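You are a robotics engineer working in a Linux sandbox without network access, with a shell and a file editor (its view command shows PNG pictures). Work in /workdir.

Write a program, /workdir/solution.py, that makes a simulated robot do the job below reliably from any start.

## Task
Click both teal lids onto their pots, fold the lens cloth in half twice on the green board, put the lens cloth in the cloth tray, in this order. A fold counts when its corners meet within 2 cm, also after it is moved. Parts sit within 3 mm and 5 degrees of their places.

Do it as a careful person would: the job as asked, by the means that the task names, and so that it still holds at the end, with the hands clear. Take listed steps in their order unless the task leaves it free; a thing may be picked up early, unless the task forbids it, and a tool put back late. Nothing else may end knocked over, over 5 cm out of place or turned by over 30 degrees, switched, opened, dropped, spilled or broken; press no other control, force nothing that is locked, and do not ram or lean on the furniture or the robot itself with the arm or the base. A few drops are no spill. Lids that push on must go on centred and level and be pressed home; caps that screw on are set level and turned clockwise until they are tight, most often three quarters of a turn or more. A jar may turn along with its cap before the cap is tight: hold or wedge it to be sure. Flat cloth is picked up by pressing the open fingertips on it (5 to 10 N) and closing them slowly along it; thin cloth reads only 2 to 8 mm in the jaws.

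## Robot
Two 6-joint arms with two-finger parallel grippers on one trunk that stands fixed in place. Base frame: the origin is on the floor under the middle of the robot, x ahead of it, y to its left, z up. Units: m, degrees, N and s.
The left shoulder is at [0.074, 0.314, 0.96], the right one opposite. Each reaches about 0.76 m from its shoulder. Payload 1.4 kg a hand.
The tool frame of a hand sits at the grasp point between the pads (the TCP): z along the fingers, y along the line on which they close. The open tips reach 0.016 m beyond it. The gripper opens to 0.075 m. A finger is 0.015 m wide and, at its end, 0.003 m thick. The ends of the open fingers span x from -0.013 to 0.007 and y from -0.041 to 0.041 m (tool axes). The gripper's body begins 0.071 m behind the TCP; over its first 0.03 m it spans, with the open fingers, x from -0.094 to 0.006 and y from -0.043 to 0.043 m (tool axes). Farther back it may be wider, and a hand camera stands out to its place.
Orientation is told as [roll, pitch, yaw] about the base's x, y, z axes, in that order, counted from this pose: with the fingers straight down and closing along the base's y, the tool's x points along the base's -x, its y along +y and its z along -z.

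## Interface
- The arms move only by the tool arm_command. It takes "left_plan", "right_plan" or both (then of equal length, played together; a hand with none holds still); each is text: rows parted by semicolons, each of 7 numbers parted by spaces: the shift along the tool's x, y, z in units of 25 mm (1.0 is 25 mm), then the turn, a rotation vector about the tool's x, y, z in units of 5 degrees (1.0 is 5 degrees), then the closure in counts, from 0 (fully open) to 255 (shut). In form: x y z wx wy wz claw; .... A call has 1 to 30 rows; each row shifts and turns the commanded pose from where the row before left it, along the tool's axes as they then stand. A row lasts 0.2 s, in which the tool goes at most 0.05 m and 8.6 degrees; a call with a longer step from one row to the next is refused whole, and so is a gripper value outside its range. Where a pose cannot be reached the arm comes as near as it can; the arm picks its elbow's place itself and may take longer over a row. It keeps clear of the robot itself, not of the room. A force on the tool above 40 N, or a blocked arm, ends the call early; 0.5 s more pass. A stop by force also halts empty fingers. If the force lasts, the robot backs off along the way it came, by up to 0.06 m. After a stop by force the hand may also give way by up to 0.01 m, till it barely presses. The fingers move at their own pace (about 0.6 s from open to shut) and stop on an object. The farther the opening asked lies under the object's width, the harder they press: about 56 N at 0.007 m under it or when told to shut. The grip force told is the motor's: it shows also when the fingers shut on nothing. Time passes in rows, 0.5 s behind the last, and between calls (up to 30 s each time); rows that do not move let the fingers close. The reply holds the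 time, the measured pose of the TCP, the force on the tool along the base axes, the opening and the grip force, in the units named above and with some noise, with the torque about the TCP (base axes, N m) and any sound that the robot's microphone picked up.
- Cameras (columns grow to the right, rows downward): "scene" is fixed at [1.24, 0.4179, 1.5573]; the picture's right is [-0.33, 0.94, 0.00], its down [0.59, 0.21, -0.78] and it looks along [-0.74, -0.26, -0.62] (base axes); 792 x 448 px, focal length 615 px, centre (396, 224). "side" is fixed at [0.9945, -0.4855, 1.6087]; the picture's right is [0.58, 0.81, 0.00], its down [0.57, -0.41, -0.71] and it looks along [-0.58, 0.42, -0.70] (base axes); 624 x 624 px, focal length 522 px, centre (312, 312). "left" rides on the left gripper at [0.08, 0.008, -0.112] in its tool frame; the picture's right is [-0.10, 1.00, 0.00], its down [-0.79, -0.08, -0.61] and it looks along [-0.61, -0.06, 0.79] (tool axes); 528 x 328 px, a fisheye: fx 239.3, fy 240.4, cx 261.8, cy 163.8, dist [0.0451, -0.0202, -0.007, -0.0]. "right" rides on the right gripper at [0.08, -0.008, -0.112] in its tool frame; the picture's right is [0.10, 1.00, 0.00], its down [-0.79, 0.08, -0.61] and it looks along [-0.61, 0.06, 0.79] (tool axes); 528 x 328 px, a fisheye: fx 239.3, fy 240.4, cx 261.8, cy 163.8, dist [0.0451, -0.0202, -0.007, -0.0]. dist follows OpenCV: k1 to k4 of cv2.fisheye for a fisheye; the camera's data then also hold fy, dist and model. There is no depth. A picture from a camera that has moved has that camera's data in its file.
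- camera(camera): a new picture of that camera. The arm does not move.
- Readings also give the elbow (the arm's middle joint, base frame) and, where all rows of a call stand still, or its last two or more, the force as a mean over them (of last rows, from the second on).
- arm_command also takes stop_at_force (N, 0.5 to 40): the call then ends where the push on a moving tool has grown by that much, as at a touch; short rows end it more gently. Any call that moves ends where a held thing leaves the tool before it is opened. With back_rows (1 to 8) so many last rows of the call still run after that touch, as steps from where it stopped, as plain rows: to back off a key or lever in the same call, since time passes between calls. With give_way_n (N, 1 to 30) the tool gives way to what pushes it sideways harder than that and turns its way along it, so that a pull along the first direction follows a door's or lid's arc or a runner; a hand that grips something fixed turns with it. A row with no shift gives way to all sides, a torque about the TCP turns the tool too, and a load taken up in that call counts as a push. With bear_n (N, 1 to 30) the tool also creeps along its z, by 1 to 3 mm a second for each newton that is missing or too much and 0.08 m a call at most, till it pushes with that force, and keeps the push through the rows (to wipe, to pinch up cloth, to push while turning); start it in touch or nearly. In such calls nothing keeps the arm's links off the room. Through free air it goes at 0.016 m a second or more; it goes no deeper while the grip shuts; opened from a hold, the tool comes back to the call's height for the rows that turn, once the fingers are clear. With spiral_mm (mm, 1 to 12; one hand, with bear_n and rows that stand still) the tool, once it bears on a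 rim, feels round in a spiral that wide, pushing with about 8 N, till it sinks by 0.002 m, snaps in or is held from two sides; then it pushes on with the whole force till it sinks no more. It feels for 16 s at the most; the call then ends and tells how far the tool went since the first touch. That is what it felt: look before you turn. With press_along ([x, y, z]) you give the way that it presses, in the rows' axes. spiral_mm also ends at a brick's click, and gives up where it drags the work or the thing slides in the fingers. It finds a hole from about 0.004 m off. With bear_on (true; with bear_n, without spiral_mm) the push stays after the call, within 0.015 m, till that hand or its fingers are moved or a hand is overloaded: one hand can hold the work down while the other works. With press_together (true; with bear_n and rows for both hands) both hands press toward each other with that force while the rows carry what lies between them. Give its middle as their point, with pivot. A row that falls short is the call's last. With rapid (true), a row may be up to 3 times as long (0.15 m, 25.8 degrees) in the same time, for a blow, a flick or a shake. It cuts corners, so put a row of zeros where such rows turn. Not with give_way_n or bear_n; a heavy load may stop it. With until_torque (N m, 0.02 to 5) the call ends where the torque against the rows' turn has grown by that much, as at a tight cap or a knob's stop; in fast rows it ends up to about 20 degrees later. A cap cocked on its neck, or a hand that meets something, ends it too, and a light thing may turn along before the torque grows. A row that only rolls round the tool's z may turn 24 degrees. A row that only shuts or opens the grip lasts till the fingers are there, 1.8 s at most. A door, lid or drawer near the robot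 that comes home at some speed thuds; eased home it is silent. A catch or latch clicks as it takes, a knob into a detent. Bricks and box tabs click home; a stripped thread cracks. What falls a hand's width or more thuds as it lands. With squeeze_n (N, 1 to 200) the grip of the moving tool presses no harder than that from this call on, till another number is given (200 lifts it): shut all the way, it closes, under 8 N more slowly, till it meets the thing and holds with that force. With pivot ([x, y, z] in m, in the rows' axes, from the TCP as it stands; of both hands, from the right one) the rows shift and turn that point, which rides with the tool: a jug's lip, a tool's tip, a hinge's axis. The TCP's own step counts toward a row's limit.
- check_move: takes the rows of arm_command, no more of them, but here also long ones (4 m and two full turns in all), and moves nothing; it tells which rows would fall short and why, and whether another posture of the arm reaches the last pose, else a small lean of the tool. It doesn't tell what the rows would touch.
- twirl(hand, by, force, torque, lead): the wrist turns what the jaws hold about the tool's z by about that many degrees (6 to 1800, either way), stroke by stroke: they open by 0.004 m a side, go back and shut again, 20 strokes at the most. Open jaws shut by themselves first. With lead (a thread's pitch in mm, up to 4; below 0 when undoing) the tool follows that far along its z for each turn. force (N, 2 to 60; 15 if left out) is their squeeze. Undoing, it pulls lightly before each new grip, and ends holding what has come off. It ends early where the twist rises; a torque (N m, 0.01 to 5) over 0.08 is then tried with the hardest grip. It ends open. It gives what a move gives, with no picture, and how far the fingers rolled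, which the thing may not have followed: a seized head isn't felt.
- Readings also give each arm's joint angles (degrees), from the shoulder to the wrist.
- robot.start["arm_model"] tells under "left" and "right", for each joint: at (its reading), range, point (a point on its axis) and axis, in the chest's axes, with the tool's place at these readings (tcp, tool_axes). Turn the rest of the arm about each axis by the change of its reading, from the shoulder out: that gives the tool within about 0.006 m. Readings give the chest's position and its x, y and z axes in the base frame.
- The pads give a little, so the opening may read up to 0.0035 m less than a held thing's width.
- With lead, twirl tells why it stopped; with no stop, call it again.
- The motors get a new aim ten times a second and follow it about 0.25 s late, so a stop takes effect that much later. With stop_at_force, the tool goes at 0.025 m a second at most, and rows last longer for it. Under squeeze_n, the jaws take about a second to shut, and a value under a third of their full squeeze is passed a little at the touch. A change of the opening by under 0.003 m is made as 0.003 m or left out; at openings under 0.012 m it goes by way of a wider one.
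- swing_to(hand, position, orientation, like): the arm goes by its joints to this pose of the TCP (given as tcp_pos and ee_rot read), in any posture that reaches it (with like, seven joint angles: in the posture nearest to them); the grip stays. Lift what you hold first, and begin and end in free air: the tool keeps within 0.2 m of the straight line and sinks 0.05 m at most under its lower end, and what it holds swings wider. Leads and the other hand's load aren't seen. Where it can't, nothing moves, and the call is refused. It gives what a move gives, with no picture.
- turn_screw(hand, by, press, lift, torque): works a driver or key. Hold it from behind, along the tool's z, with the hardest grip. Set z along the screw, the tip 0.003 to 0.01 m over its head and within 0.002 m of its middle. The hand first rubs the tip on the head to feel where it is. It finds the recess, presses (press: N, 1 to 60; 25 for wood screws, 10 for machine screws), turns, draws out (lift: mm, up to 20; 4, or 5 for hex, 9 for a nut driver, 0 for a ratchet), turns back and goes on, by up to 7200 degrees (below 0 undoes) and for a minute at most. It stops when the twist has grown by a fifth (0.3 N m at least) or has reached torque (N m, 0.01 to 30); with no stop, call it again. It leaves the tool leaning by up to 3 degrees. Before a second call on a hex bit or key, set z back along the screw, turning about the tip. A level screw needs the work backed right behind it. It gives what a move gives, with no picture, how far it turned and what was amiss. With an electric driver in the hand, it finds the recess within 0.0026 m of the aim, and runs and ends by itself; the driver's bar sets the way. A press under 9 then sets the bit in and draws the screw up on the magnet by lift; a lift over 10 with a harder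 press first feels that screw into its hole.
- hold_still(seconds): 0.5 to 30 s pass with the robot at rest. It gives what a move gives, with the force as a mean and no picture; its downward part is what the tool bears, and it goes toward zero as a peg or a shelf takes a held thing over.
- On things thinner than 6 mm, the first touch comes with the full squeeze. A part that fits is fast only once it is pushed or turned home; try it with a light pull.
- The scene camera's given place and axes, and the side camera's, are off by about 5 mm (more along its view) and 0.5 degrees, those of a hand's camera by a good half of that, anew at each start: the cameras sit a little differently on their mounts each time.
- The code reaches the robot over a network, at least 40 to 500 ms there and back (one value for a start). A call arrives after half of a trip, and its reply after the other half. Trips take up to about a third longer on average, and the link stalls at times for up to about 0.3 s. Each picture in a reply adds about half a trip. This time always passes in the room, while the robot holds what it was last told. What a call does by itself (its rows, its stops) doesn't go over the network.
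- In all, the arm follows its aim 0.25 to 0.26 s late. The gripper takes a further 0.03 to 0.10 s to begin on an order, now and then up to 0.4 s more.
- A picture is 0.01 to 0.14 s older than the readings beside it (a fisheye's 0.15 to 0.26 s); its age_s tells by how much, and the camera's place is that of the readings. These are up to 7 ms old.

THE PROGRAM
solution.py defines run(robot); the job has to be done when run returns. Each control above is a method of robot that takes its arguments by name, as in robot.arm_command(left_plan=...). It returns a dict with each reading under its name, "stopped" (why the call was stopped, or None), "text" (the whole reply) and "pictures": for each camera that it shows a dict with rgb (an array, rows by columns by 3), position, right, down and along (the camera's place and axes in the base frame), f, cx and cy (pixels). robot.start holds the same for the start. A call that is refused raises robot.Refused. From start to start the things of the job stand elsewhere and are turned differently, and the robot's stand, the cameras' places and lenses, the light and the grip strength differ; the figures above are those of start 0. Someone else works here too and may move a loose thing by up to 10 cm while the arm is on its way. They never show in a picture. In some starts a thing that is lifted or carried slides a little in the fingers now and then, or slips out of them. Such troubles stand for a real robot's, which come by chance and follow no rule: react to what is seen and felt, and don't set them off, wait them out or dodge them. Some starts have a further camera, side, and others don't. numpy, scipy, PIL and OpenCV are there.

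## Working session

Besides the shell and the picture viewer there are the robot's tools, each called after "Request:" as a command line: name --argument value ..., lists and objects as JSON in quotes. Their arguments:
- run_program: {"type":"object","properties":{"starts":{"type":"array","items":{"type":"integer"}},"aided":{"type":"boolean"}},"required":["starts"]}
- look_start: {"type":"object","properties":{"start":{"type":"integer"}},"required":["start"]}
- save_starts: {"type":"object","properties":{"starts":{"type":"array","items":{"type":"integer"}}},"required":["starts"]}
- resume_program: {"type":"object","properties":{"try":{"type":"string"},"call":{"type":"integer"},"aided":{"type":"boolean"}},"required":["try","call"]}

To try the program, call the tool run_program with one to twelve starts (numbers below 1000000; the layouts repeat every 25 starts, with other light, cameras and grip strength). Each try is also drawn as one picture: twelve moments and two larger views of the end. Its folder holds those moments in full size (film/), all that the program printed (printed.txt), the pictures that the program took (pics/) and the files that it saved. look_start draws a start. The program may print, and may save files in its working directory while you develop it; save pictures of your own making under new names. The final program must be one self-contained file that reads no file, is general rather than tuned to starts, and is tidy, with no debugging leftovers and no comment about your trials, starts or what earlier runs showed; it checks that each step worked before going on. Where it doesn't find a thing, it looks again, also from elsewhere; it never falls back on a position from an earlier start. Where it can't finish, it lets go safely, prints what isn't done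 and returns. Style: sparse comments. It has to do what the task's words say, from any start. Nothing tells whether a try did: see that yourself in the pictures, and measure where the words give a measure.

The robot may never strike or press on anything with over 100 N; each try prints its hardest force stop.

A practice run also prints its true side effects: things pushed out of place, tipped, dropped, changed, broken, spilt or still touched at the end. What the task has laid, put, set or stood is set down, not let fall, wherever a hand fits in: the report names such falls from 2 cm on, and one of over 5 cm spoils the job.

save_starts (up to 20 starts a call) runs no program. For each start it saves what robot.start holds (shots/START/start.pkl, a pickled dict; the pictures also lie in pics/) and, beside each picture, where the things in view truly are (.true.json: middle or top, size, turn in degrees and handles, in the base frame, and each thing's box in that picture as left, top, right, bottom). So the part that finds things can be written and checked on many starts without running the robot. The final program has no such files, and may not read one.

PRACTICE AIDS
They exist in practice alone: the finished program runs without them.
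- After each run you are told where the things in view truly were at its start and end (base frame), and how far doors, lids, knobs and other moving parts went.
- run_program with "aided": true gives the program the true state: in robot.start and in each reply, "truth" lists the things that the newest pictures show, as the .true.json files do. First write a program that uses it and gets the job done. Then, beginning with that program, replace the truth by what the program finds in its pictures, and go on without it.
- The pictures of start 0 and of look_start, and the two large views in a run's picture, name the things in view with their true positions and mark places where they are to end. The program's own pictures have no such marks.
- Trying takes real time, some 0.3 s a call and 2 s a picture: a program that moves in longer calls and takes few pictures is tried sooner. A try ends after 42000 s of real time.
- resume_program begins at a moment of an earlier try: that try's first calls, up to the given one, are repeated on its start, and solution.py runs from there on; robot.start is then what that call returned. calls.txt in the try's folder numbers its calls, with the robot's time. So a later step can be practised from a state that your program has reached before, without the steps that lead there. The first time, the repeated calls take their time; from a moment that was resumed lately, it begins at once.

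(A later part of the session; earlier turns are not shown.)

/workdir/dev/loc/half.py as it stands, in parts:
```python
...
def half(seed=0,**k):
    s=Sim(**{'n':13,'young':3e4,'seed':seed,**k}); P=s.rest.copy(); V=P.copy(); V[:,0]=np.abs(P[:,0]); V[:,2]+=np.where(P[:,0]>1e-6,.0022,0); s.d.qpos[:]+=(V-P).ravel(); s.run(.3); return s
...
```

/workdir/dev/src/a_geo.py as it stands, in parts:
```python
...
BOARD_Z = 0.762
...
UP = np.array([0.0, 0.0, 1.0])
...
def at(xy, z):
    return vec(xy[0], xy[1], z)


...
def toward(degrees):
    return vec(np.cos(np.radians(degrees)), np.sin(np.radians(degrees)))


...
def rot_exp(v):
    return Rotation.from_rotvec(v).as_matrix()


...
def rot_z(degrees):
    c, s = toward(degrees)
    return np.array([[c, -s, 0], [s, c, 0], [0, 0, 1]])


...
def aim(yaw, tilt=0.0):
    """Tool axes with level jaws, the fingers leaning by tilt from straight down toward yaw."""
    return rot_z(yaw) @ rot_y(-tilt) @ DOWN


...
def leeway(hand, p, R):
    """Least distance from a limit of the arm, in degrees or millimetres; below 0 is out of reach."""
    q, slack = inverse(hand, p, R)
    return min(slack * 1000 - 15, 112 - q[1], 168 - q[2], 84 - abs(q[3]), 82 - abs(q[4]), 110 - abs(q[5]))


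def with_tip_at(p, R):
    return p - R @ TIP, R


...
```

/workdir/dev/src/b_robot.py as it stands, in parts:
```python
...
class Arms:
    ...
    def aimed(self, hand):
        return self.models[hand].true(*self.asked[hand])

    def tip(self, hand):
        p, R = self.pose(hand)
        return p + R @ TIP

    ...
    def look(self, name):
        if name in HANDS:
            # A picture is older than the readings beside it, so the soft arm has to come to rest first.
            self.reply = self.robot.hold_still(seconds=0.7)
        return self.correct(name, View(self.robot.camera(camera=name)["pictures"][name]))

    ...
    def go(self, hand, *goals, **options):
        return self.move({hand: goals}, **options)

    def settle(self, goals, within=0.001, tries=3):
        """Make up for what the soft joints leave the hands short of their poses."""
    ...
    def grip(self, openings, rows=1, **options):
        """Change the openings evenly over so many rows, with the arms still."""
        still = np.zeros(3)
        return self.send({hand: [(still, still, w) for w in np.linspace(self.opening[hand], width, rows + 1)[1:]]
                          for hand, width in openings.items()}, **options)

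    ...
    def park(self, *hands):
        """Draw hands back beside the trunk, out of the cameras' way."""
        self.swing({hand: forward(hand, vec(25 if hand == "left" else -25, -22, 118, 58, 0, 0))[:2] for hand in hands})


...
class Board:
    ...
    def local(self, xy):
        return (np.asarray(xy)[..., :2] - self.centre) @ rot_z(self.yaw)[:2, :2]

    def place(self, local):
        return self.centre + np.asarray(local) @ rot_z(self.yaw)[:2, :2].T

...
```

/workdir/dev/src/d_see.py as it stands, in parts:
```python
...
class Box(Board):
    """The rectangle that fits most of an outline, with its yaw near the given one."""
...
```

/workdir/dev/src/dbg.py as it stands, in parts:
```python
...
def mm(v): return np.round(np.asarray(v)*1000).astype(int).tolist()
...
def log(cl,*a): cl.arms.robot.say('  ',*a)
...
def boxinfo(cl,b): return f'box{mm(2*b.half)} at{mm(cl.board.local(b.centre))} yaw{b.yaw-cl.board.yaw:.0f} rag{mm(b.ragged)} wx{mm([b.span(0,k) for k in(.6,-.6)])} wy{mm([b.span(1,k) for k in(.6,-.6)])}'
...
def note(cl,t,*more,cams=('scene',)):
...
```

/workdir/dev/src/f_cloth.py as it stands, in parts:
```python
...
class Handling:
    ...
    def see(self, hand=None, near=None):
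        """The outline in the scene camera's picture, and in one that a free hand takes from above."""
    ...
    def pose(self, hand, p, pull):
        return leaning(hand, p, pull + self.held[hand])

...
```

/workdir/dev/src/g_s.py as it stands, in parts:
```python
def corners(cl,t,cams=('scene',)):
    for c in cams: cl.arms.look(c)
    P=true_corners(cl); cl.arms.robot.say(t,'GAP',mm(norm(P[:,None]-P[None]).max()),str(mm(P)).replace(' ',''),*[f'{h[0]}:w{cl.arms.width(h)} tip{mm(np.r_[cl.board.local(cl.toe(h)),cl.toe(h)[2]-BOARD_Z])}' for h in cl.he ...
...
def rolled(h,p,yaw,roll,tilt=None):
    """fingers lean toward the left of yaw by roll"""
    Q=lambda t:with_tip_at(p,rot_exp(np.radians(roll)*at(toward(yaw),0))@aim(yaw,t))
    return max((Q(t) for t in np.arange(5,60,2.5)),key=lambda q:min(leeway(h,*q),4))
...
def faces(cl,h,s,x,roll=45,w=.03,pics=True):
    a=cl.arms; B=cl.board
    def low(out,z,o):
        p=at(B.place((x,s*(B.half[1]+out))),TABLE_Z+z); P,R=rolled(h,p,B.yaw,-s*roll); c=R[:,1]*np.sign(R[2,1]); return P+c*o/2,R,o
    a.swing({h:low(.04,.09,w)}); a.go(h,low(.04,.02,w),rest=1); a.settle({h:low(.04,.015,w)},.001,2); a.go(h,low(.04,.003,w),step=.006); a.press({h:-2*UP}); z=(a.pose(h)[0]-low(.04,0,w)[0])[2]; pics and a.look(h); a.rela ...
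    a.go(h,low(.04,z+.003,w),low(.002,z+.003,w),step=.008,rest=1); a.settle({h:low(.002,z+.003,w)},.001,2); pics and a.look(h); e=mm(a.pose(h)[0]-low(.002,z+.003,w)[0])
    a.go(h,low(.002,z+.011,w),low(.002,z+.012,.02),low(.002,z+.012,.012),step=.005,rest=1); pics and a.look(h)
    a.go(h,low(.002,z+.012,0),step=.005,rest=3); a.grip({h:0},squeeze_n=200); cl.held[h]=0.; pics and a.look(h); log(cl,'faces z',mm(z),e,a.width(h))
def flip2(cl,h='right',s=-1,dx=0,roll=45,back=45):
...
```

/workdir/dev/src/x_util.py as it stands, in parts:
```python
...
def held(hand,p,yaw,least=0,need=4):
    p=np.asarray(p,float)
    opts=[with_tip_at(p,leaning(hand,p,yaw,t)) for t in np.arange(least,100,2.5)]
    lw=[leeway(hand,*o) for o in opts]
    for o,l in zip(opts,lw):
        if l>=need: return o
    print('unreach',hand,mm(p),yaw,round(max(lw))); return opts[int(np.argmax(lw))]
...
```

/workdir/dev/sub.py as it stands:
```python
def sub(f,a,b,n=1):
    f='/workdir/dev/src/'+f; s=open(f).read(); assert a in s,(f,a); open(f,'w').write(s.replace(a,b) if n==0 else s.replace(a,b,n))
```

View /workdir/dev/s1.png

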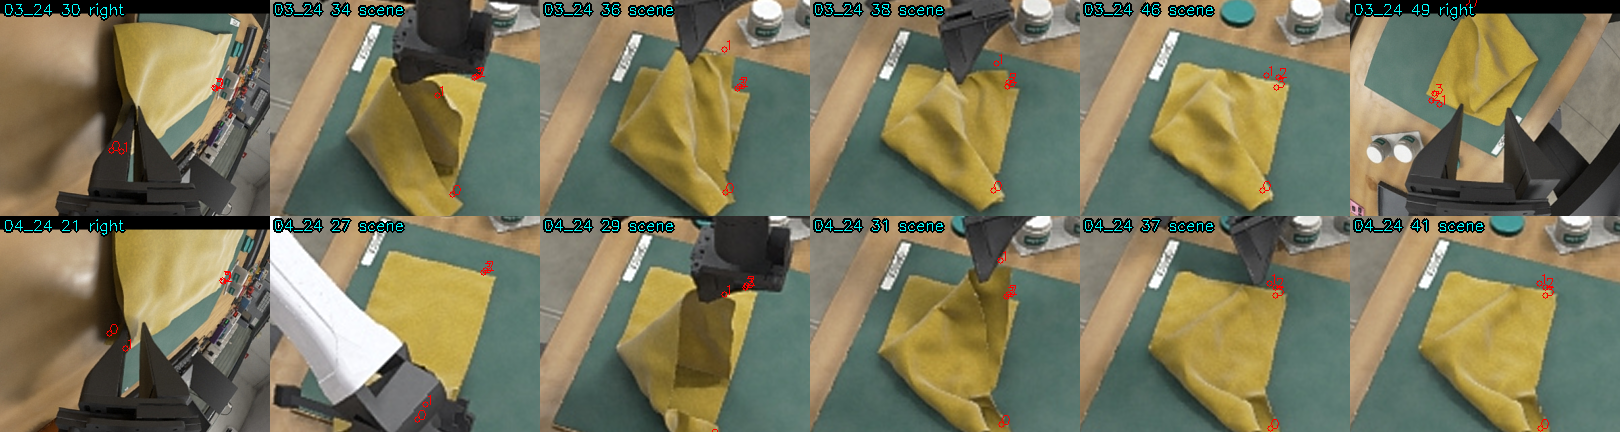

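```bash
cd /workdir/dev; PX=130 python3 v.py crop 4 400 96_3:32,38,41,45 103_24:17,23,26,30 102_24:18,24,27,31
```

```text
(no output)
```

View /workdir/dev/s1.png

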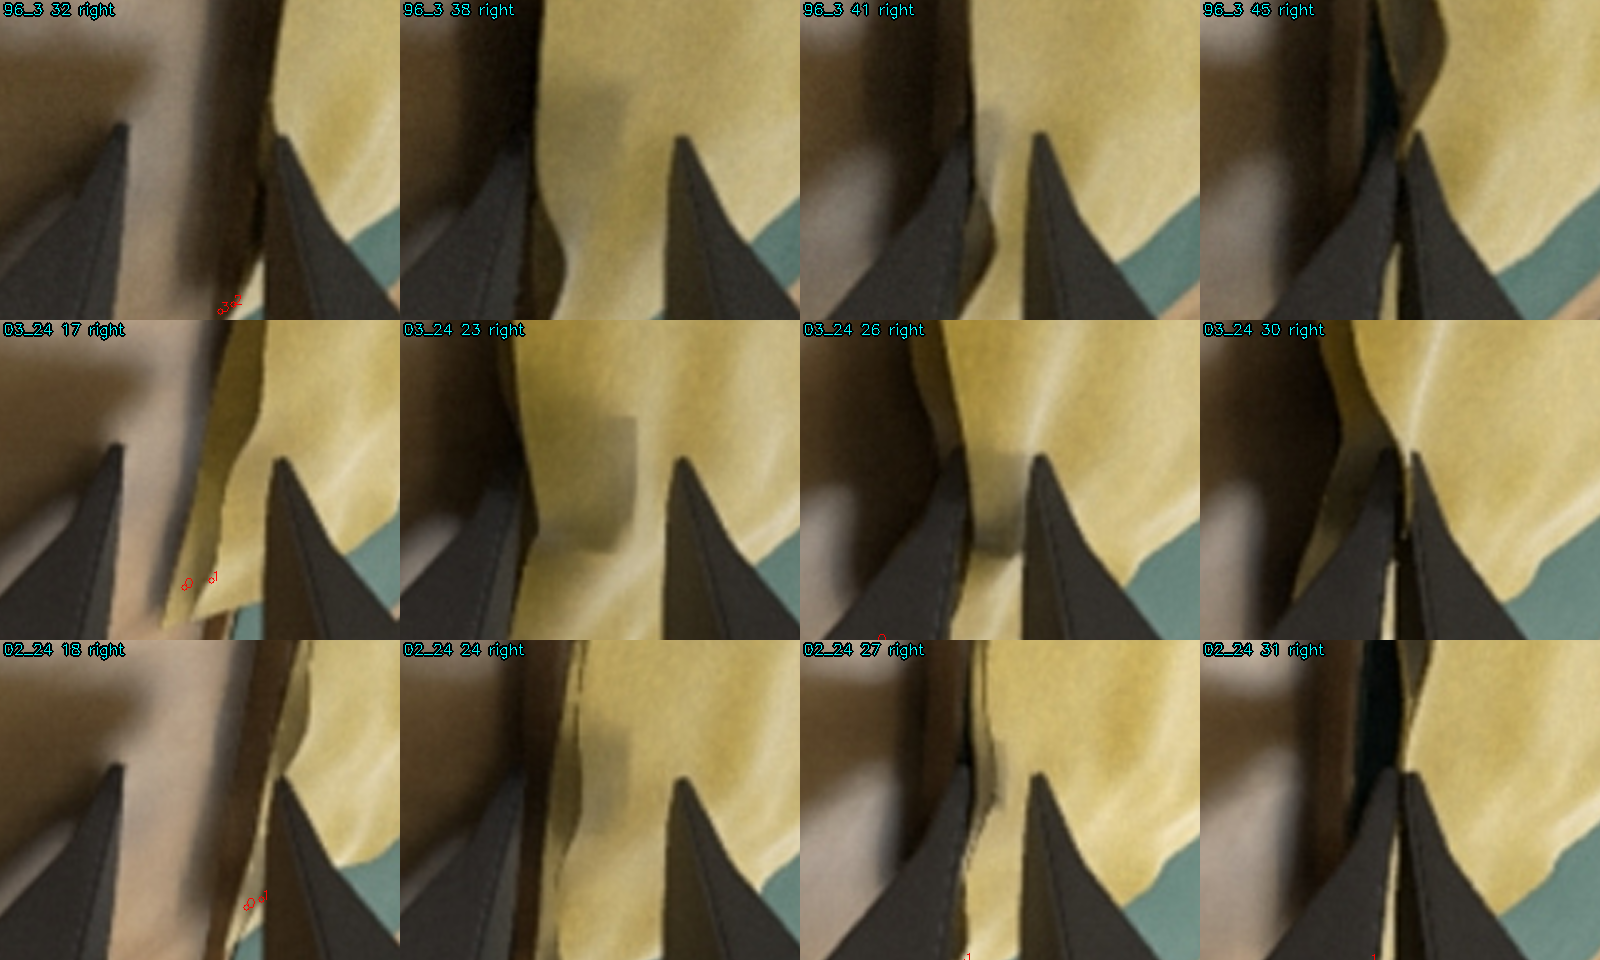

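```bash
cd /workdir/dev; python3 - <<'E'
from sub import sub
sub('g_s.py',"""a.go(h,low(.04,z+.003,w),low(.002,z+.003,w),step=.008,rest=1); a.settle({h:low(.002,z+.003,w)},.001,2); pics and a.look(h); e=mm(a.pose(h)[0]-low(.002,z+.003,w)[0])""",
"""a.go(h,low(.04,z+.001,w),low(.001,z+.001,w),step=.008,rest=1); a.settle({h:low(.001,z+.001,w)},.001,2); pics and a.look(h); e=mm(a.pose(h)[0]-low(.001,z+.001,w)[0])""")
sub('g_s.py',"""a.go(h,low(.002,z+.011,w),low(.002,z+.012,.02),low(.002,z+.012,.012),step=.005,rest=1); pics and a.look(h)
    a.go(h,low(.002,z+.012,0),step=.005,rest=3)""","""a.go(h,low(.001,z+.014,w),low(-.004,z+.017,.02),low(-.006,z+.018,.012),step=.005,rest=1); pics and a.look(h)
    a.go(h,low(-.006,z+.018,0),step=.005,rest=3)""")
E
./x 'reheld(cl); relay(cl,.023); flip2(cl,dx=.015)' g_s.py
```

```text
built
```

Request:
resume_program --try "086_start24" --call 192 --aided true

```text
start 24: the program ran to its end; ended at 437 s after 50 calls; force stops 0; side effects: none; picture: runs/105_start24/film.png
truly, at the start (base frame, m): lens pad holder middle [0.57, 0.094, 0.774], turned 37.0 degrees; teal lid middle [0.449, 0.153, 0.756], turned -80.0 degrees; teal lid middle [0.442, 0.064, 0.756], turned -69.0 degrees; lens cloth middle [0.465, -0.514, 0.769], its own corners [[0.581, -0.49, 0.755], [0.527, -0.573, 0.752], [0.473, -0.557, 0.779], [0.388, -0.417, 0.751]], 30% lying open; green board top [0.526, -0.183, 0.762], turned -90.0 degrees; cloth tray top [0.461, 0.348, 0.754], turned -83.0 degrees; cloth tray middle [0.461, 0.348, 0.76], turned -83.0 degrees; green board middle [0.526, -0.183, 0.756], turned -90.0 degrees; memory chip middle [0.654, 0.494, 0.757], turned -90.0 degrees; microchip middle [0.654, 0.546, 0.757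], turned -90.0 degrees
truly, at the end (base frame, m): lens pad holder middle [0.57, 0.094, 0.774], turned 37.0 degrees; teal lid middle [0.449, 0.153, 0.756], turned -80.0 degrees; teal lid middle [0.442, 0.064, 0.756], turned -69.0 degrees; lens cloth middle [0.481, -0.128, 0.768], its own corners [[0.552, -0.053, 0.763], [0.552, -0.055, 0.763], [0.549, -0.041, 0.764], [0.551, -0.066, 0.763]], 26% lying open; green board top [0.526, -0.183, 0.762], turned -90.0 degrees; cloth tray top [0.461, 0.348, 0.754], turned -83.0 degrees; green board middle [0.526, -0.183, 0.756], turned -90.0 degrees; cloth tray middle [0.461, 0.348, 0.76], turned -83.0 degrees; cordless keyboard middle [0.845, -0.175, 0.764], turned -92.0 degrees
```

```bash
cd /workdir/dev; cat ../runs/105_start*/notes.txt;  W=.33 PX=200 python3 v.py crop 6 270 105_24:12-50
```

```text
[0] t363    held {'left': -4, 'right': 176}
[3] t370    pairs (5, 8)
[10] t388 half box[159, 316] at[-57, -32] yaw-2 rag4 wx[160, 163] wy[320, 311] pairs [-1, -4, -2] [-1, -8, 0] span 316 open 0.5 top 10
[10] t388    overhang 11
[31] t412    faces z 6 [-1, 1, -1] 0.002
[33] t414 lift GAP 300 [[11,-170,73],[11,-169,69],[25,121,4],[24,117,2]] r:w0.002 tip[-58, -140, 76]
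[35] t417 top GAP 215 [[15,-32,155],[17,-31,151],[25,121,4],[24,117,2]] r:w0.002 tip[-56, -26, 143]
[37] t419 over GAP 87 [[-10,101,81],[-11,101,72],[25,121,4],[24,117,2]] r:w0.002 tip[-53, 68, 85]
[39] t421 laid GAP 26 [[3,122,16],[8,117,11],[25,121,4],[24,117,2]] r:w0.002 tip[-51, 99, 12]
[41] t423 open GAP 13 [[25,111,3],[26,109,2],[25,122,2],[24,117,1]] r:w0.0119 tip[-49, 99, 12]
[43] t424 out GAP 25 [[25,130,1],[26,129,1],[22,142,2],[24,117,1]]
[46] t430 done GAP 25 [[25,130,1],[25,128,1],[22,142,2],[24,117,1]]
[50] t436 quarter box[159, 162] at[-51, 61] yaw2 rag4 wx[160, 158] wy[166, 154] GAP 25 rel[[1,1],[1,-1],[-2,13],[0,-12]] open 0.26 top 24
```

View /workdir/dev/s1.png

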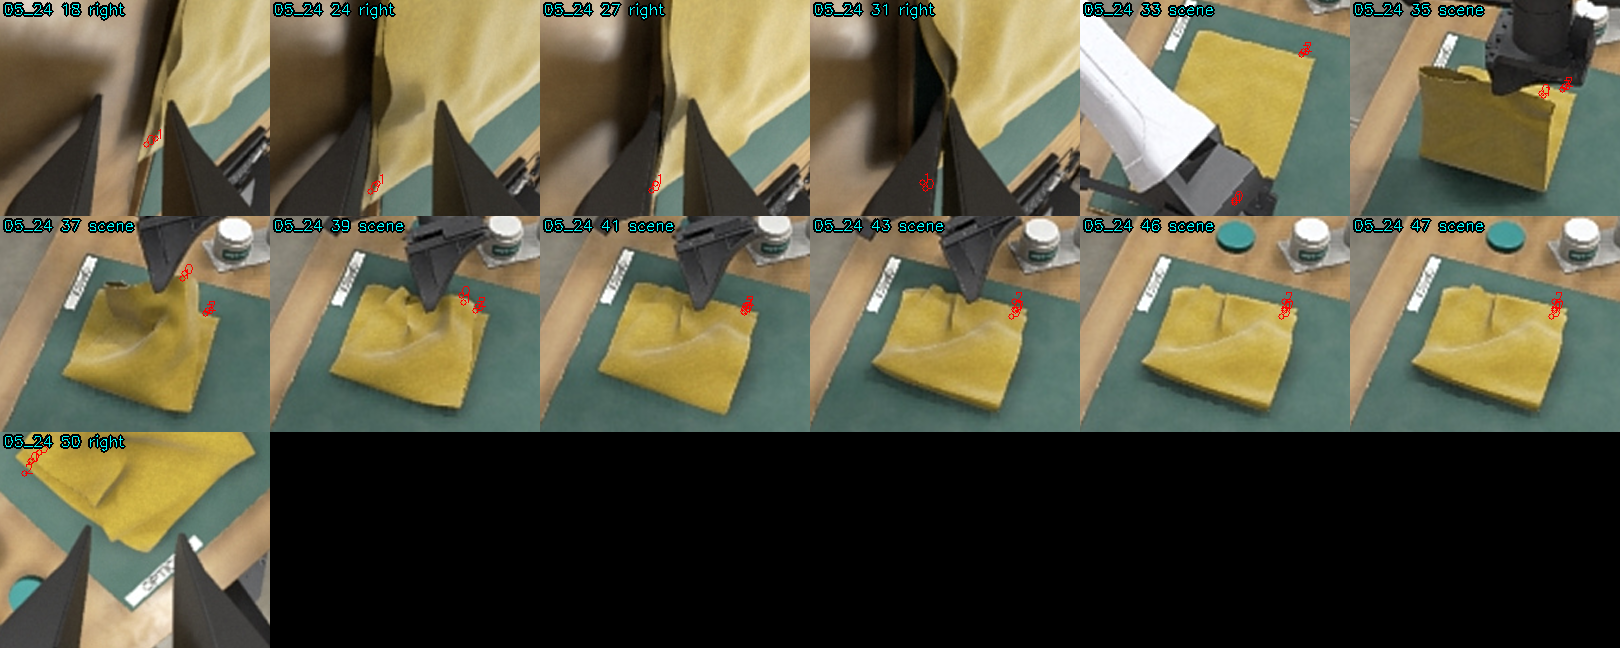

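```bash
cd /workdir/dev; cat >> src/g_s.py <<'E'
UPS=[(.85,.25,45),(.62,.52,35),(.35,.82,20),(0,.98,0)]
FL=dict(arc=[(-.42,.9,-25),(-.77,.64,-45),(-.94,.34,-45),(-1,.13,-45)],
 chord=[(-.35,.9,-8),(-.58,.55,-15),(-.84,.27,-30),(-1,.13,-45)],
 chord0=[(-.35,.9,0),(-.58,.55,0),(-.84,.27,-10),(-1,.13,-35)],
 deep=[(-.3,.88,-5),(-.45,.55,-10),(-.75,.25,-25),(-1,.13,-45)],
 roll=[(-.15,.7,-35),(-.4,.4,-50),(-.7,.22,-50),(-1,.13,-50)])
def flip3(cl,names,h='right',s=-1,dx=0,step=.02,release=True):
    a=cl.arms; B=cl.board
    b=Box(cl.see(h).rim,B.yaw); note(cl,'half',boxinfo(cl,b)); E=B.local(b.place((dx,s*b.half[1]))); log(cl,'overhang',mm(s*E[1]-B.half[1]))
    faces(cl,h,s,E[0],45,pics=False); dx,r=b.local(a.tip(h)); r=abs(r); log(cl,'r',mm(r))
    P=lambda u,z,roll:rolled(h,at(b.place((dx,s*r*u)),BOARD_Z+r*z),b.yaw,-s*roll)
    a.go(h,*[P(*q) for q in UPS],step=step,rest=1)
    for n in names:
        q=FL[n]; a.go(h,*[P(*k) for k in q[:2]],step=step,rest=1); corners(cl,n); a.go(h,*[P(*k) for k in q[2:]],step=step,rest=1); corners(cl,n)
        if n!=names[-1]: a.go(h,*[P(*k) for k in FL['arc'][::-1]+UPS[:0:-1]+UPS[2:]],step=.03,rest=1)
    if release:
        a.grip({h:.012},3); corners(cl,'open'); del cl.held[h]; p,R=a.aimed(h)
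        a.go(h,(p-.03*R[:,2],R),step=.01); a.go(h,(p-.04*R[:,2]+.06*UP,R,.04),step=.02); a.park(h); corners(cl,'done'); b=Box(cl.see(h).rim,B.yaw); note(cl,'quarter',boxinfo(cl,b))
E
./x 'flip3(cl,["arc","roll","deep","chord0","chord"])' g_s.py
```

```text
built
```

Request:
resume_program --try "105_start24" --call 199 --aided true

```text
start 24: the program ran to its end; ended at 470 s after 52 calls; force stops 0; side effects: none; picture: runs/106_start24/film.png
truly, at the start (base frame, m): lens pad holder middle [0.57, 0.094, 0.774], turned 37.0 degrees; teal lid middle [0.449, 0.153, 0.756], turned -80.0 degrees; teal lid middle [0.442, 0.064, 0.756], turned -69.0 degrees; lens cloth middle [0.465, -0.514, 0.769], its own corners [[0.581, -0.49, 0.755], [0.527, -0.573, 0.752], [0.473, -0.557, 0.779], [0.388, -0.417, 0.751]], 30% lying open; green board top [0.526, -0.183, 0.762], turned -90.0 degrees; cloth tray top [0.461, 0.348, 0.754], turned -83.0 degrees; cloth tray middle [0.461, 0.348, 0.76], turned -83.0 degrees; green board middle [0.526, -0.183, 0.756], turned -90.0 degrees; memory chip middle [0.654, 0.494, 0.757], turned -90.0 degrees; microchip middle [0.654, 0.546, 0.757], turned -90.0 degrees
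truly, at the end (base frame, m): lens pad holder middle [0.57, 0.094, 0.774], turned 37.0 degrees; teal lid middle [0.449, 0.153, 0.756], turned -80.0 degrees; teal lid middle [0.442, 0.064, 0.756], turned -69.0 degrees; lens cloth middle [0.475, -0.141, 0.767], its own corners [[0.516, -0.072, 0.765], [0.519, -0.105, 0.765], [0.552, -0.061, 0.767], [0.551, -0.065, 0.764]], 24% lying open; green board top [0.526, -0.182, 0.762], turned -90.0 degrees; cloth tray top [0.461, 0.348, 0.754], turned -83.0 degrees; green board middle [0.526, -0.182, 0.756], turned -90.0 degrees; cloth tray middle [0.461, 0.348, 0.76], turned -83.0 degrees; cordless keyboard middle [0.845, -0.175, 0.764], turned -92.0 degrees
```

```bash
cd /workdir/dev; cat ../runs/106_start*/notes.txt;  W=.33 PX=400 python3 v.py crop 5 320 106_24:12-70
```

```text
[4] t388 half box[159, 316] at[-57, -32] yaw-2 rag4 wx[160, 163] wy[320, 311] pairs [-1, -4, -2] [-1, -8, 0] span 316 open 0.5 top 10
[4] t388    overhang 10
[17] t407    faces z 5 [1, 0, -1] 0.002
[17] t407    r 135
[20] t412 arc GAP 82 [[-18,109,72],[-30,109,59],[25,120,4],[24,116,2]] r:w0.002 tip[-67, 70, 87]
[22] t414 arc GAP 69 [[-15,123,2],[-43,109,3],[25,120,5],[24,116,2]] r:w0.002 tip[-65, 101, 16]
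[25] t422 roll GAP 86 [[-12,47,28],[-5,42,25],[25,120,5],[24,116,2]] r:w0.002 tip[-67, 19, 52]
[27] t425 roll GAP 31 [[-6,125,1],[-3,114,4],[25,121,4],[24,116,2]] r:w0.002 tip[-64, 100, 15]
[30] t432 deep GAP 110 [[13,45,84],[2,53,65],[25,120,4],[24,116,2]] r:w0.002 tip[-68, 28, 75]
[32] t435 deep GAP 41 [[1,120,3],[-2,90,4],[25,121,4],[24,116,2]] r:w0.002 tip[-63, 99, 13]
[35] t443 chord0 GAP 96 [[11,61,78],[-16,67,51],[25,120,4],[24,116,2]] r:w0.002 tip[-66, 47, 76]
[37] t446 chord0 GAP 57 [[1,118,7],[-9,74,6],[25,120,4],[24,116,2]] r:w0.002 tip[-64, 99, 13]
[40] t454 chord GAP 81 [[0,71,63],[-9,57,42],[25,120,4],[24,116,2]] r:w0.002 tip[-68, 45, 73]
[42] t456 chord GAP 54 [[-13,106,3],[-8,78,5],[25,121,5],[24,116,3]] r:w0.002 tip[-64, 100, 14]
[44] t457 open GAP 54 [[-12,107,3],[-8,78,3],[25,121,4],[24,117,2]] r:w0.0119 tip[-64, 100, 13]
[46] t460 STOP out of reach in row 4 (row 4: joint 4 at its end (1 is at the shoulder); short by 0.018 m  [0.04]
[48] t464 done GAP 55 [[-11,110,3],[-8,77,3],[25,121,5],[24,117,2]]
[52] t470 quarter box[160, 161] at[-55, 45] yaw0 rag2 wx[160, 159] wy[161, 160] GAP 55 rel[[-19,4],[-15,-29],[17,15],[16,11]] open 0.24 top 30
```

View /workdir/dev/s1.png

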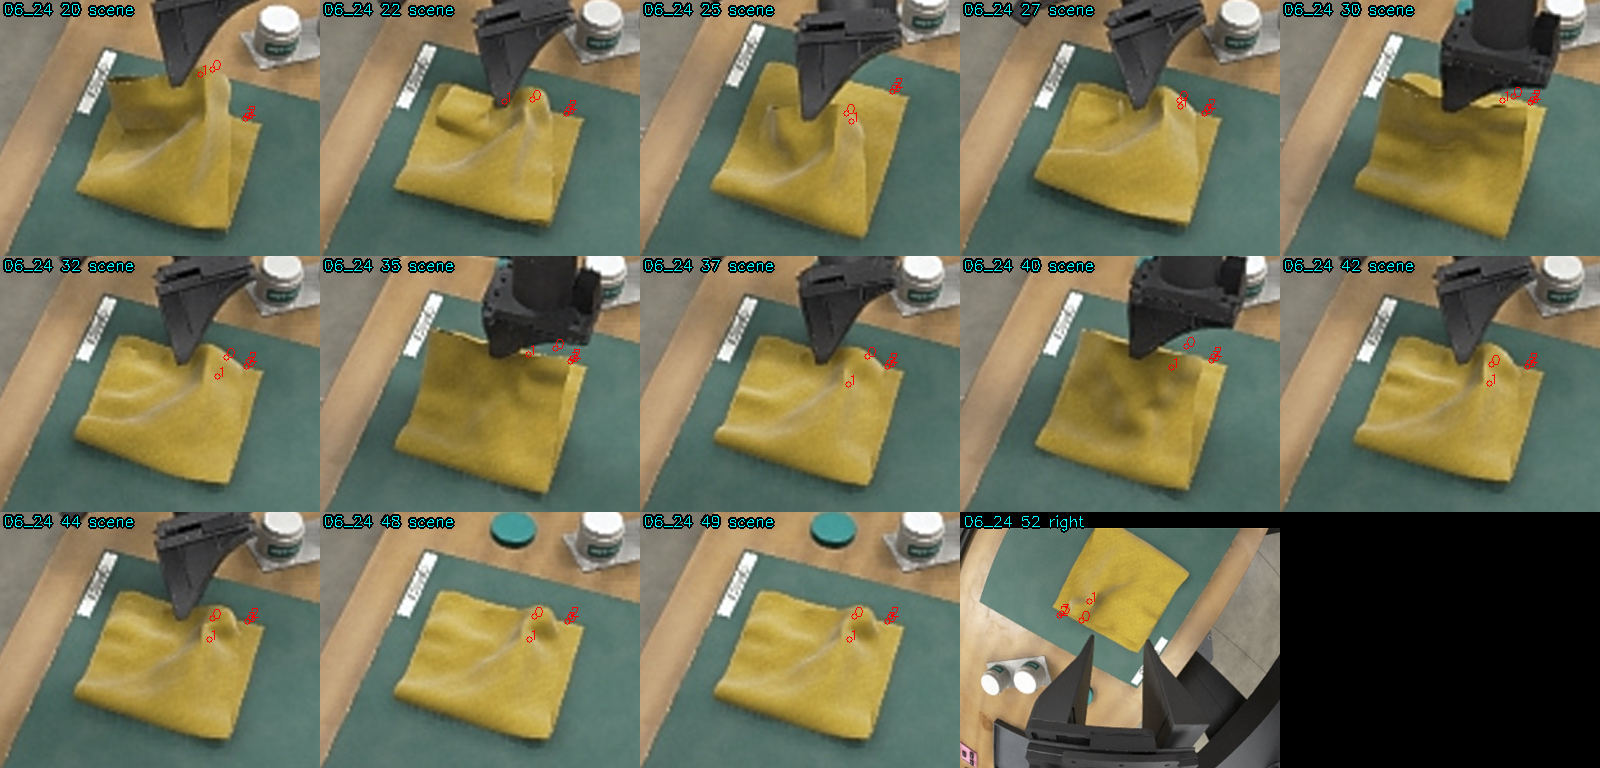

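```bash
cd /workdir/dev; ./x 'flip3(cl,["deep","chord0","roll","arc","chord"],dx=.04)' g_s.py
```

```text
built
```

Request:
resume_program --try "105_start24" --call 199 --aided true

```text
start 24: the program ran to its end; ended at 471 s after 52 calls; force stops 0; side effects: none; picture: runs/107_start24/film.png
truly, at the start (base frame, m): lens pad holder middle [0.57, 0.094, 0.774], turned 37.0 degrees; teal lid middle [0.449, 0.153, 0.756], turned -80.0 degrees; teal lid middle [0.442, 0.064, 0.756], turned -69.0 degrees; lens cloth middle [0.465, -0.514, 0.769], its own corners [[0.581, -0.49, 0.755], [0.527, -0.573, 0.752], [0.473, -0.557, 0.779], [0.388, -0.417, 0.751]], 30% lying open; green board top [0.526, -0.183, 0.762], turned -90.0 degrees; cloth tray top [0.461, 0.348, 0.754], turned -83.0 degrees; cloth tray middle [0.461, 0.348, 0.76], turned -83.0 degrees; green board middle [0.526, -0.183, 0.756], turned -90.0 degrees; memory chip middle [0.654, 0.494, 0.757], turned -90.0 degrees; microchip middle [0.654, 0.546, 0.757], turned -90.0 degrees
truly, at the end (base frame, m): lens pad holder middle [0.57, 0.094, 0.774], turned 37.0 degrees; teal lid middle [0.449, 0.153, 0.756], turned -80.0 degrees; teal lid middle [0.442, 0.064, 0.756], turned -69.0 degrees; lens cloth middle [0.483, -0.144, 0.767], its own corners [[0.542, -0.067, 0.77], [0.544, -0.063, 0.769], [0.552, -0.06, 0.766], [0.551, -0.065, 0.763]], 26% lying open; green board top [0.526, -0.182, 0.762], turned -90.0 degrees; cloth tray top [0.461, 0.348, 0.754], turned -83.0 degrees; green board middle [0.526, -0.182, 0.756], turned -90.0 degrees; cloth tray middle [0.461, 0.348, 0.76], turned -83.0 degrees; cordless keyboard middle [0.845, -0.175, 0.764], turned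 -92.0 degrees
```

```bash
cd /workdir/dev; cat ../runs/107_start*/notes.txt;  W=.33 PX=400 python3 v.py crop 5 320 107_24:12-70
```

```text
[4] t388 half box[159, 316] at[-57, -32] yaw-2 rag4 wx[160, 163] wy[320, 311] pairs [-1, -4, -2] [-1, -8, 0] span 316 open 0.5 top 10
[4] t388    overhang 12
[17] t407    faces z 6 [0, 1, 0] 0.0022
[17] t407    r 132
[20] t412 deep GAP 133 [[13,23,95],[15,24,91],[26,119,4],[24,116,2]] r:w0.0022 tip[-30, 26, 75]
[22] t415 deep GAP 43 [[3,111,39],[7,109,36],[26,119,4],[24,116,2]] r:w0.002 tip[-25, 93, 15]
[25] t423 chord0 GAP 120 [[13,35,89],[15,36,88],[25,119,4],[24,116,2]] r:w0.002 tip[-30, 42, 74]
[27] t425 chord0 GAP 43 [[6,107,39],[8,108,37],[26,120,3],[24,116,2]] r:w0.002 tip[-26, 97, 15]
[30] t434 roll GAP 110 [[6,31,66],[8,31,64],[26,119,4],[24,116,2]] r:w0.002 tip[-30, 15, 50]
[32] t436 roll GAP 39 [[3,110,34],[6,110,32],[26,120,4],[24,116,2]] r:w0.002 tip[-25, 92, 14]
[35] t444 arc GAP 107 [[5,83,102],[7,82,100],[25,122,4],[24,116,2]] r:w0.002 tip[-27, 67, 81]
[37] t446 arc GAP 40 [[4,109,35],[6,110,32],[25,122,4],[24,117,1]] r:w0.002 tip[-25, 92, 13]
[40] t454 chord GAP 119 [[12,40,89],[14,40,89],[25,122,4],[24,116,2]] r:w0.002 tip[-29, 41, 72]
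[42] t456 chord GAP 41 [[3,110,36],[5,110,34],[25,122,3],[24,116,2]] r:w0.002 tip[-26, 94, 14]
[44] t458 open GAP 31 [[8,111,27],[14,113,26],[25,122,4],[24,116,1]] r:w0.0121 tip[-26, 94, 13]
[48] t464 done GAP 13 [[15,115,8],[17,119,7],[25,122,4],[24,117,1]]
[52] t471 quarter box[161, 162] at[-54, 45] yaw1 rag2 wx[160, 160] wy[164, 160] GAP 13 rel[[-5,-3],[-3,1],[5,4],[4,-1]] open 0.26 top 33
```

View /workdir/dev/s1.png

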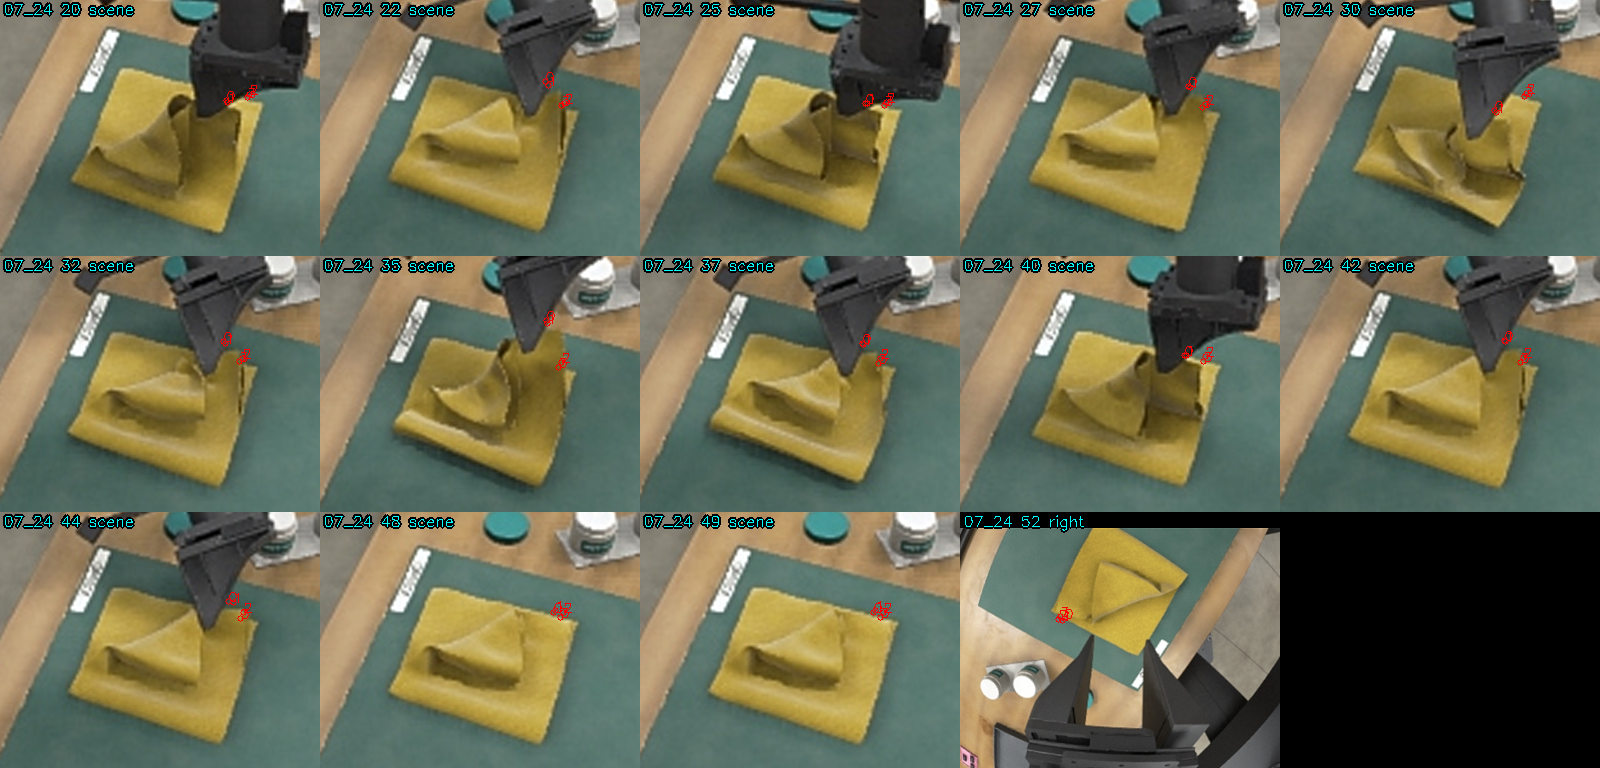

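```bash
cd /workdir/dev; cat >> src/g_s.py <<'E'
def flip4(cl,variants,h='right',s=-1,dx=0,step=.02,release=True):
    a=cl.arms; B=cl.board
    b=Box(cl.see(h).rim,B.yaw); note(cl,'half',boxinfo(cl,b)); E=B.local(b.place((dx,s*b.half[1]))); log(cl,'overhang',mm(s*E[1]-B.half[1]))
    faces(cl,h,s,E[0],45,pics=False); dx,r=b.local(a.tip(h)); r=abs(r); log(cl,'r',mm(r),mm(dx))
    def P(u,z,roll,tw=0):
        p=at(b.place((dx,s*r*u)),BOARD_Z+r*z); Q=lambda t:with_tip_at(p,rot_exp(np.radians(-s*roll)*at(toward(b.yaw),0))@aim(b.yaw,t)@rot_z(tw))
        return max((Q(t) for t in np.arange(0,60,2.5)),key=lambda q:min(leeway(h,*q),4))
    for i,(n,tw) in enumerate(variants):
        q=FL[n]; a.go(h,*[P(*k) for k in UPS],*[P(*k,tw) for k in q[:2]],step=step,rest=1); corners(cl,f'{n}{tw}'); a.go(h,P(*q[2],tw),P(*q[3],tw/2),step=step,rest=1); corners(cl,n); log(cl,'tilt',round(np.degrees(np.arcsin(a.aimed(h)[1][0,2]))))
        if i<len(variants)-1: a.go(h,*[P(*k) for k in FL['chord'][::-1]+UPS[::-1]+[(1,.12,45)]],step=.03,rest=1)
    if release:
        a.grip({h:.012},3); corners(cl,'open'); del cl.held[h]; p,R=a.aimed(h)
        a.go(h,(p-.03*R[:,2],R),step=.01); a.go(h,(p-.03*R[:,2]+.06*UP,R,.04),step=.02); a.park(h); corners(cl,'done'); b=Box(cl.see(h).rim,B.yaw); note(cl,'quarter',boxinfo(cl,b))
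E
./x 'flip4(cl,[("chord",0),("chord",15),("chord",-15),("deep",0),("roll",0),("chord0",0)],dx=.017)' g_s.py
```

```text
built
```

Request:
resume_program --try "105_start24" --call 199 --aided true

```text
start 24: the program ran to its end; ended at 486 s after 56 calls; force stops 0; side effects: none; picture: runs/108_start24/film.png
truly, at the start (base frame, m): lens pad holder middle [0.57, 0.094, 0.774], turned 37.0 degrees; teal lid middle [0.449, 0.153, 0.756], turned -80.0 degrees; teal lid middle [0.442, 0.064, 0.756], turned -69.0 degrees; lens cloth middle [0.465, -0.514, 0.769], its own corners [[0.581, -0.49, 0.755], [0.527, -0.573, 0.752], [0.473, -0.557, 0.779], [0.388, -0.417, 0.751]], 30% lying open; green board top [0.526, -0.183, 0.762], turned -90.0 degrees; cloth tray top [0.461, 0.348, 0.754], turned -83.0 degrees; cloth tray middle [0.461, 0.348, 0.76], turned -83.0 degrees; green board middle [0.526, -0.183, 0.756], turned -90.0 degrees; memory chip middle [0.654, 0.494, 0.757], turned -90.0 degrees; microchip middle [0.654, 0.546, 0.757], turned -90.0 degrees
truly, at the end (base frame, m): lens pad holder middle [0.57, 0.094, 0.774], turned 37.0 degrees; teal lid middle [0.449, 0.153, 0.756], turned -80.0 degrees; teal lid middle [0.442, 0.064, 0.756], turned -69.0 degrees; lens cloth middle [0.478, -0.139, 0.766], its own corners [[0.55, -0.068, 0.766], [0.548, -0.063, 0.766], [0.552, -0.062, 0.765], [0.551, -0.066, 0.763]], 25% lying open; green board top [0.526, -0.183, 0.762], turned -90.0 degrees; cloth tray top [0.461, 0.348, 0.754], turned -83.0 degrees; green board middle [0.526, -0.183, 0.756], turned -90.0 degrees; cloth tray middle [0.461, 0.348, 0.76], turned -83.0 degrees; cordless keyboard middle [0.845, -0.175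, 0.764], turned -92.0 degrees
```

```bash
cd /workdir/dev; cat ../runs/108_start*/notes.txt;  W=.3 PX=400 python3 v.py crop 6 270 108_24:12-70
```

```text
[4] t388 half box[159, 316] at[-58, -32] yaw-2 rag4 wx[160, 163] wy[320, 311] pairs [-1, -4, -2] [-1, -8, 0] span 316 open 0.5 top 10
[4] t388    overhang 11
[17] t407    faces z 6 [1, -1, 0] 0.002
[17] t407    r 137 14
[19] t411 chord0 GAP 115 [[16,55,98],[20,55,96],[25,121,4],[24,117,2]] r:w0.002 tip[-51, 51, 83]
[21] t413 chord GAP 36 [[9,122,34],[14,117,33],[25,121,4],[24,117,2]] r:w0.0022 tip[-48, 102, 16]
[21] t413    tilt 31
[24] t422 chord15 GAP 121 [[15,36,90],[18,34,86],[25,121,5],[24,117,2]] r:w0.002 tip[-51, 51, 73]
[26] t425 chord GAP 42 [[9,117,41],[13,113,40],[25,121,5],[24,117,2]] r:w0.002 tip[-48, 101, 15]
[26] t425    tilt 31
[29] t434 chord-15 GAP 97 [[14,65,83],[17,64,80],[25,121,5],[24,117,2]] r:w0.002 tip[-49, 44, 77]
[31] t436 chord GAP 31 [[9,124,28],[13,120,27],[25,121,4],[24,117,2]] r:w0.002 tip[-47, 99, 16]
[31] t436    tilt 33
[34] t446 deep0 GAP 127 [[18,26,89],[20,25,86],[25,121,5],[24,117,2]] r:w0.002 tip[-52, 29, 76]
[36] t448 deep GAP 31 [[10,122,29],[14,119,28],[25,121,5],[24,117,2]] r:w0.002 tip[-49, 101, 14]
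[36] t448    tilt 31
[39] t458 roll0 GAP 93 [[-3,48,44],[-21,45,32],[25,121,5],[24,117,2]] r:w0.002 tip[-53, 20, 52]
[41] t460 roll GAP 71 [[-1,124,13],[-44,105,6],[25,121,4],[24,117,2]] r:w0.002 tip[-49, 98, 14]
[41] t460    tilt 36
[44] t469 chord00 GAP 113 [[19,41,85],[20,43,83],[25,121,5],[24,117,2]] r:w0.002 tip[-52, 45, 77]
[46] t472 chord0 GAP 33 [[13,117,33],[16,117,29],[25,121,5],[24,117,2]] r:w0.002 tip[-47, 103, 17]
[46] t472    tilt 26
[48] t473 open GAP 9 [[19,117,7],[17,121,4],[25,121,4],[24,117,1]] r:w0.012 tip[-47, 103, 16]
[52] t480 done GAP 6 [[23,115,4],[21,120,4],[25,121,3],[24,117,1]]
[56] t486 quarter box[161, 162] at[-55, 45] yaw-0 rag2 wx[160, 163] wy[166, 160] GAP 6 rel[[0,-3],[-2,2],[2,3],[1,-1]] open 0.25 top 32
```

View /workdir/dev/s1.png

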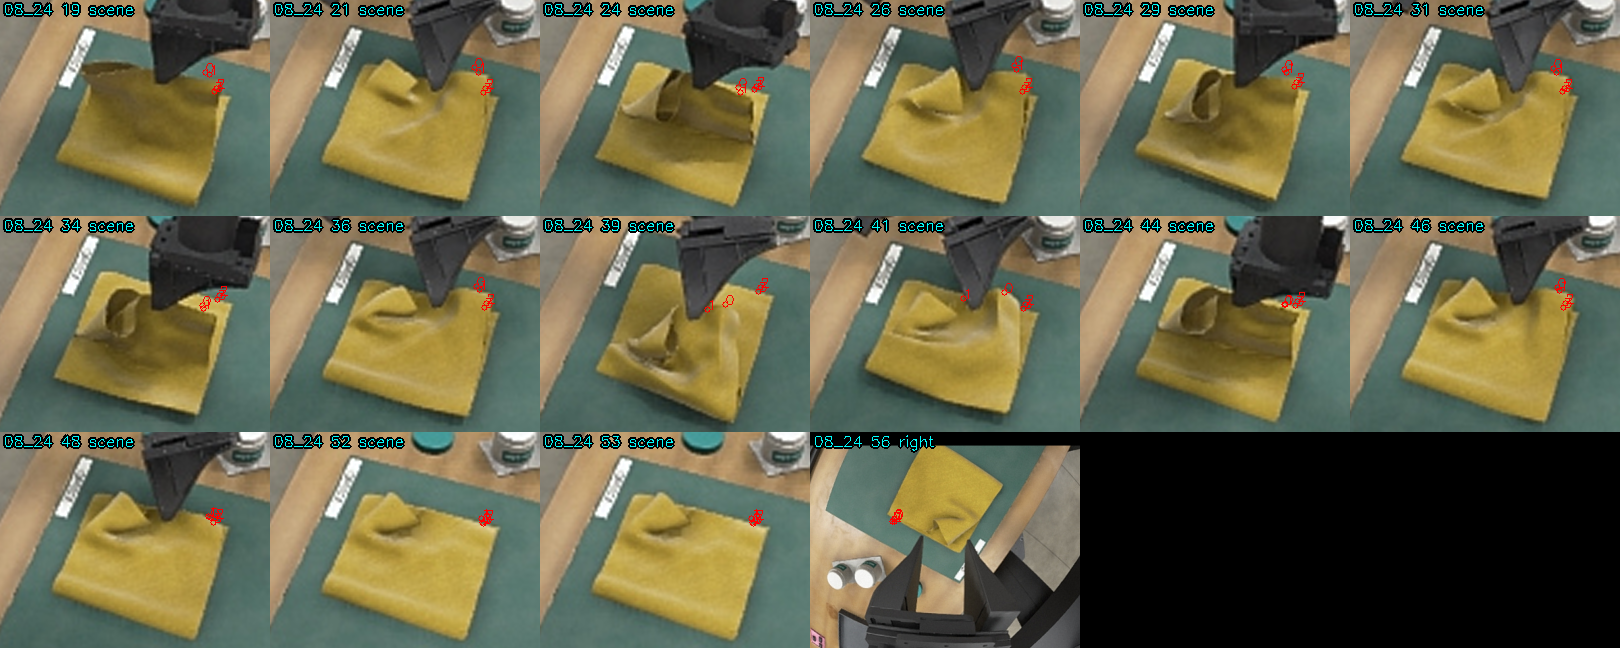

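```bash
cd /workdir/dev; ./x 'redo(cl,"right",-1,inner=.05); redo(cl,"right",-1,inner=.05); cl.see("right")' g_s.py
```

```text
built
```

Request:
resume_program --try "108_start24" --call 251 --aided true

```text
start 24: the program ran to its end; ended at 582 s after 61 calls; force stops 0; side effects: none; picture: runs/109_start24/film.png
truly, at the start (base frame, m): lens pad holder middle [0.57, 0.094, 0.774], turned 37.0 degrees; teal lid middle [0.449, 0.153, 0.756], turned -80.0 degrees; teal lid middle [0.442, 0.064, 0.756], turned -69.0 degrees; lens cloth middle [0.465, -0.514, 0.769], its own corners [[0.581, -0.49, 0.755], [0.527, -0.573, 0.752], [0.473, -0.557, 0.779], [0.388, -0.417, 0.751]], 30% lying open; green board top [0.526, -0.183, 0.762], turned -90.0 degrees; cloth tray top [0.461, 0.348, 0.754], turned -83.0 degrees; cloth tray middle [0.461, 0.348, 0.76], turned -83.0 degrees; green board middle [0.526, -0.183, 0.756], turned -90.0 degrees; memory chip middle [0.654, 0.494, 0.757], turned -90.0 degrees; microchip middle [0.654, 0.546, 0.757], turned -90.0 degrees
truly, at the end (base frame, m): lens pad holder middle [0.57, 0.094, 0.774], turned 37.0 degrees; teal lid middle [0.449, 0.153, 0.756], turned -80.0 degrees; teal lid middle [0.442, 0.064, 0.756], turned -69.0 degrees; lens cloth middle [0.485, -0.162, 0.772], its own corners [[0.556, -0.127, 0.771], [0.544, -0.101, 0.781], [0.542, -0.116, 0.775], [0.541, -0.087, 0.763]], 24% lying open; green board top [0.526, -0.182, 0.762], turned -90.0 degrees; cloth tray top [0.461, 0.348, 0.754], turned -83.0 degrees; green board middle [0.526, -0.182, 0.756], turned -90.0 degrees; cloth tray middle [0.461, 0.348, 0.76], turned -83.0 degrees; cordless keyboard middle [0.845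, -0.175, 0.764], turned -92.0 degrees
```

```bash
cd /workdir/dev; ./x 'redo(cl,"right",1,inner=.05,dx=.02); redo(cl,"right",1,inner=.05,dx=.02); cl.see("right")' g_s.py
```

```text
built
```

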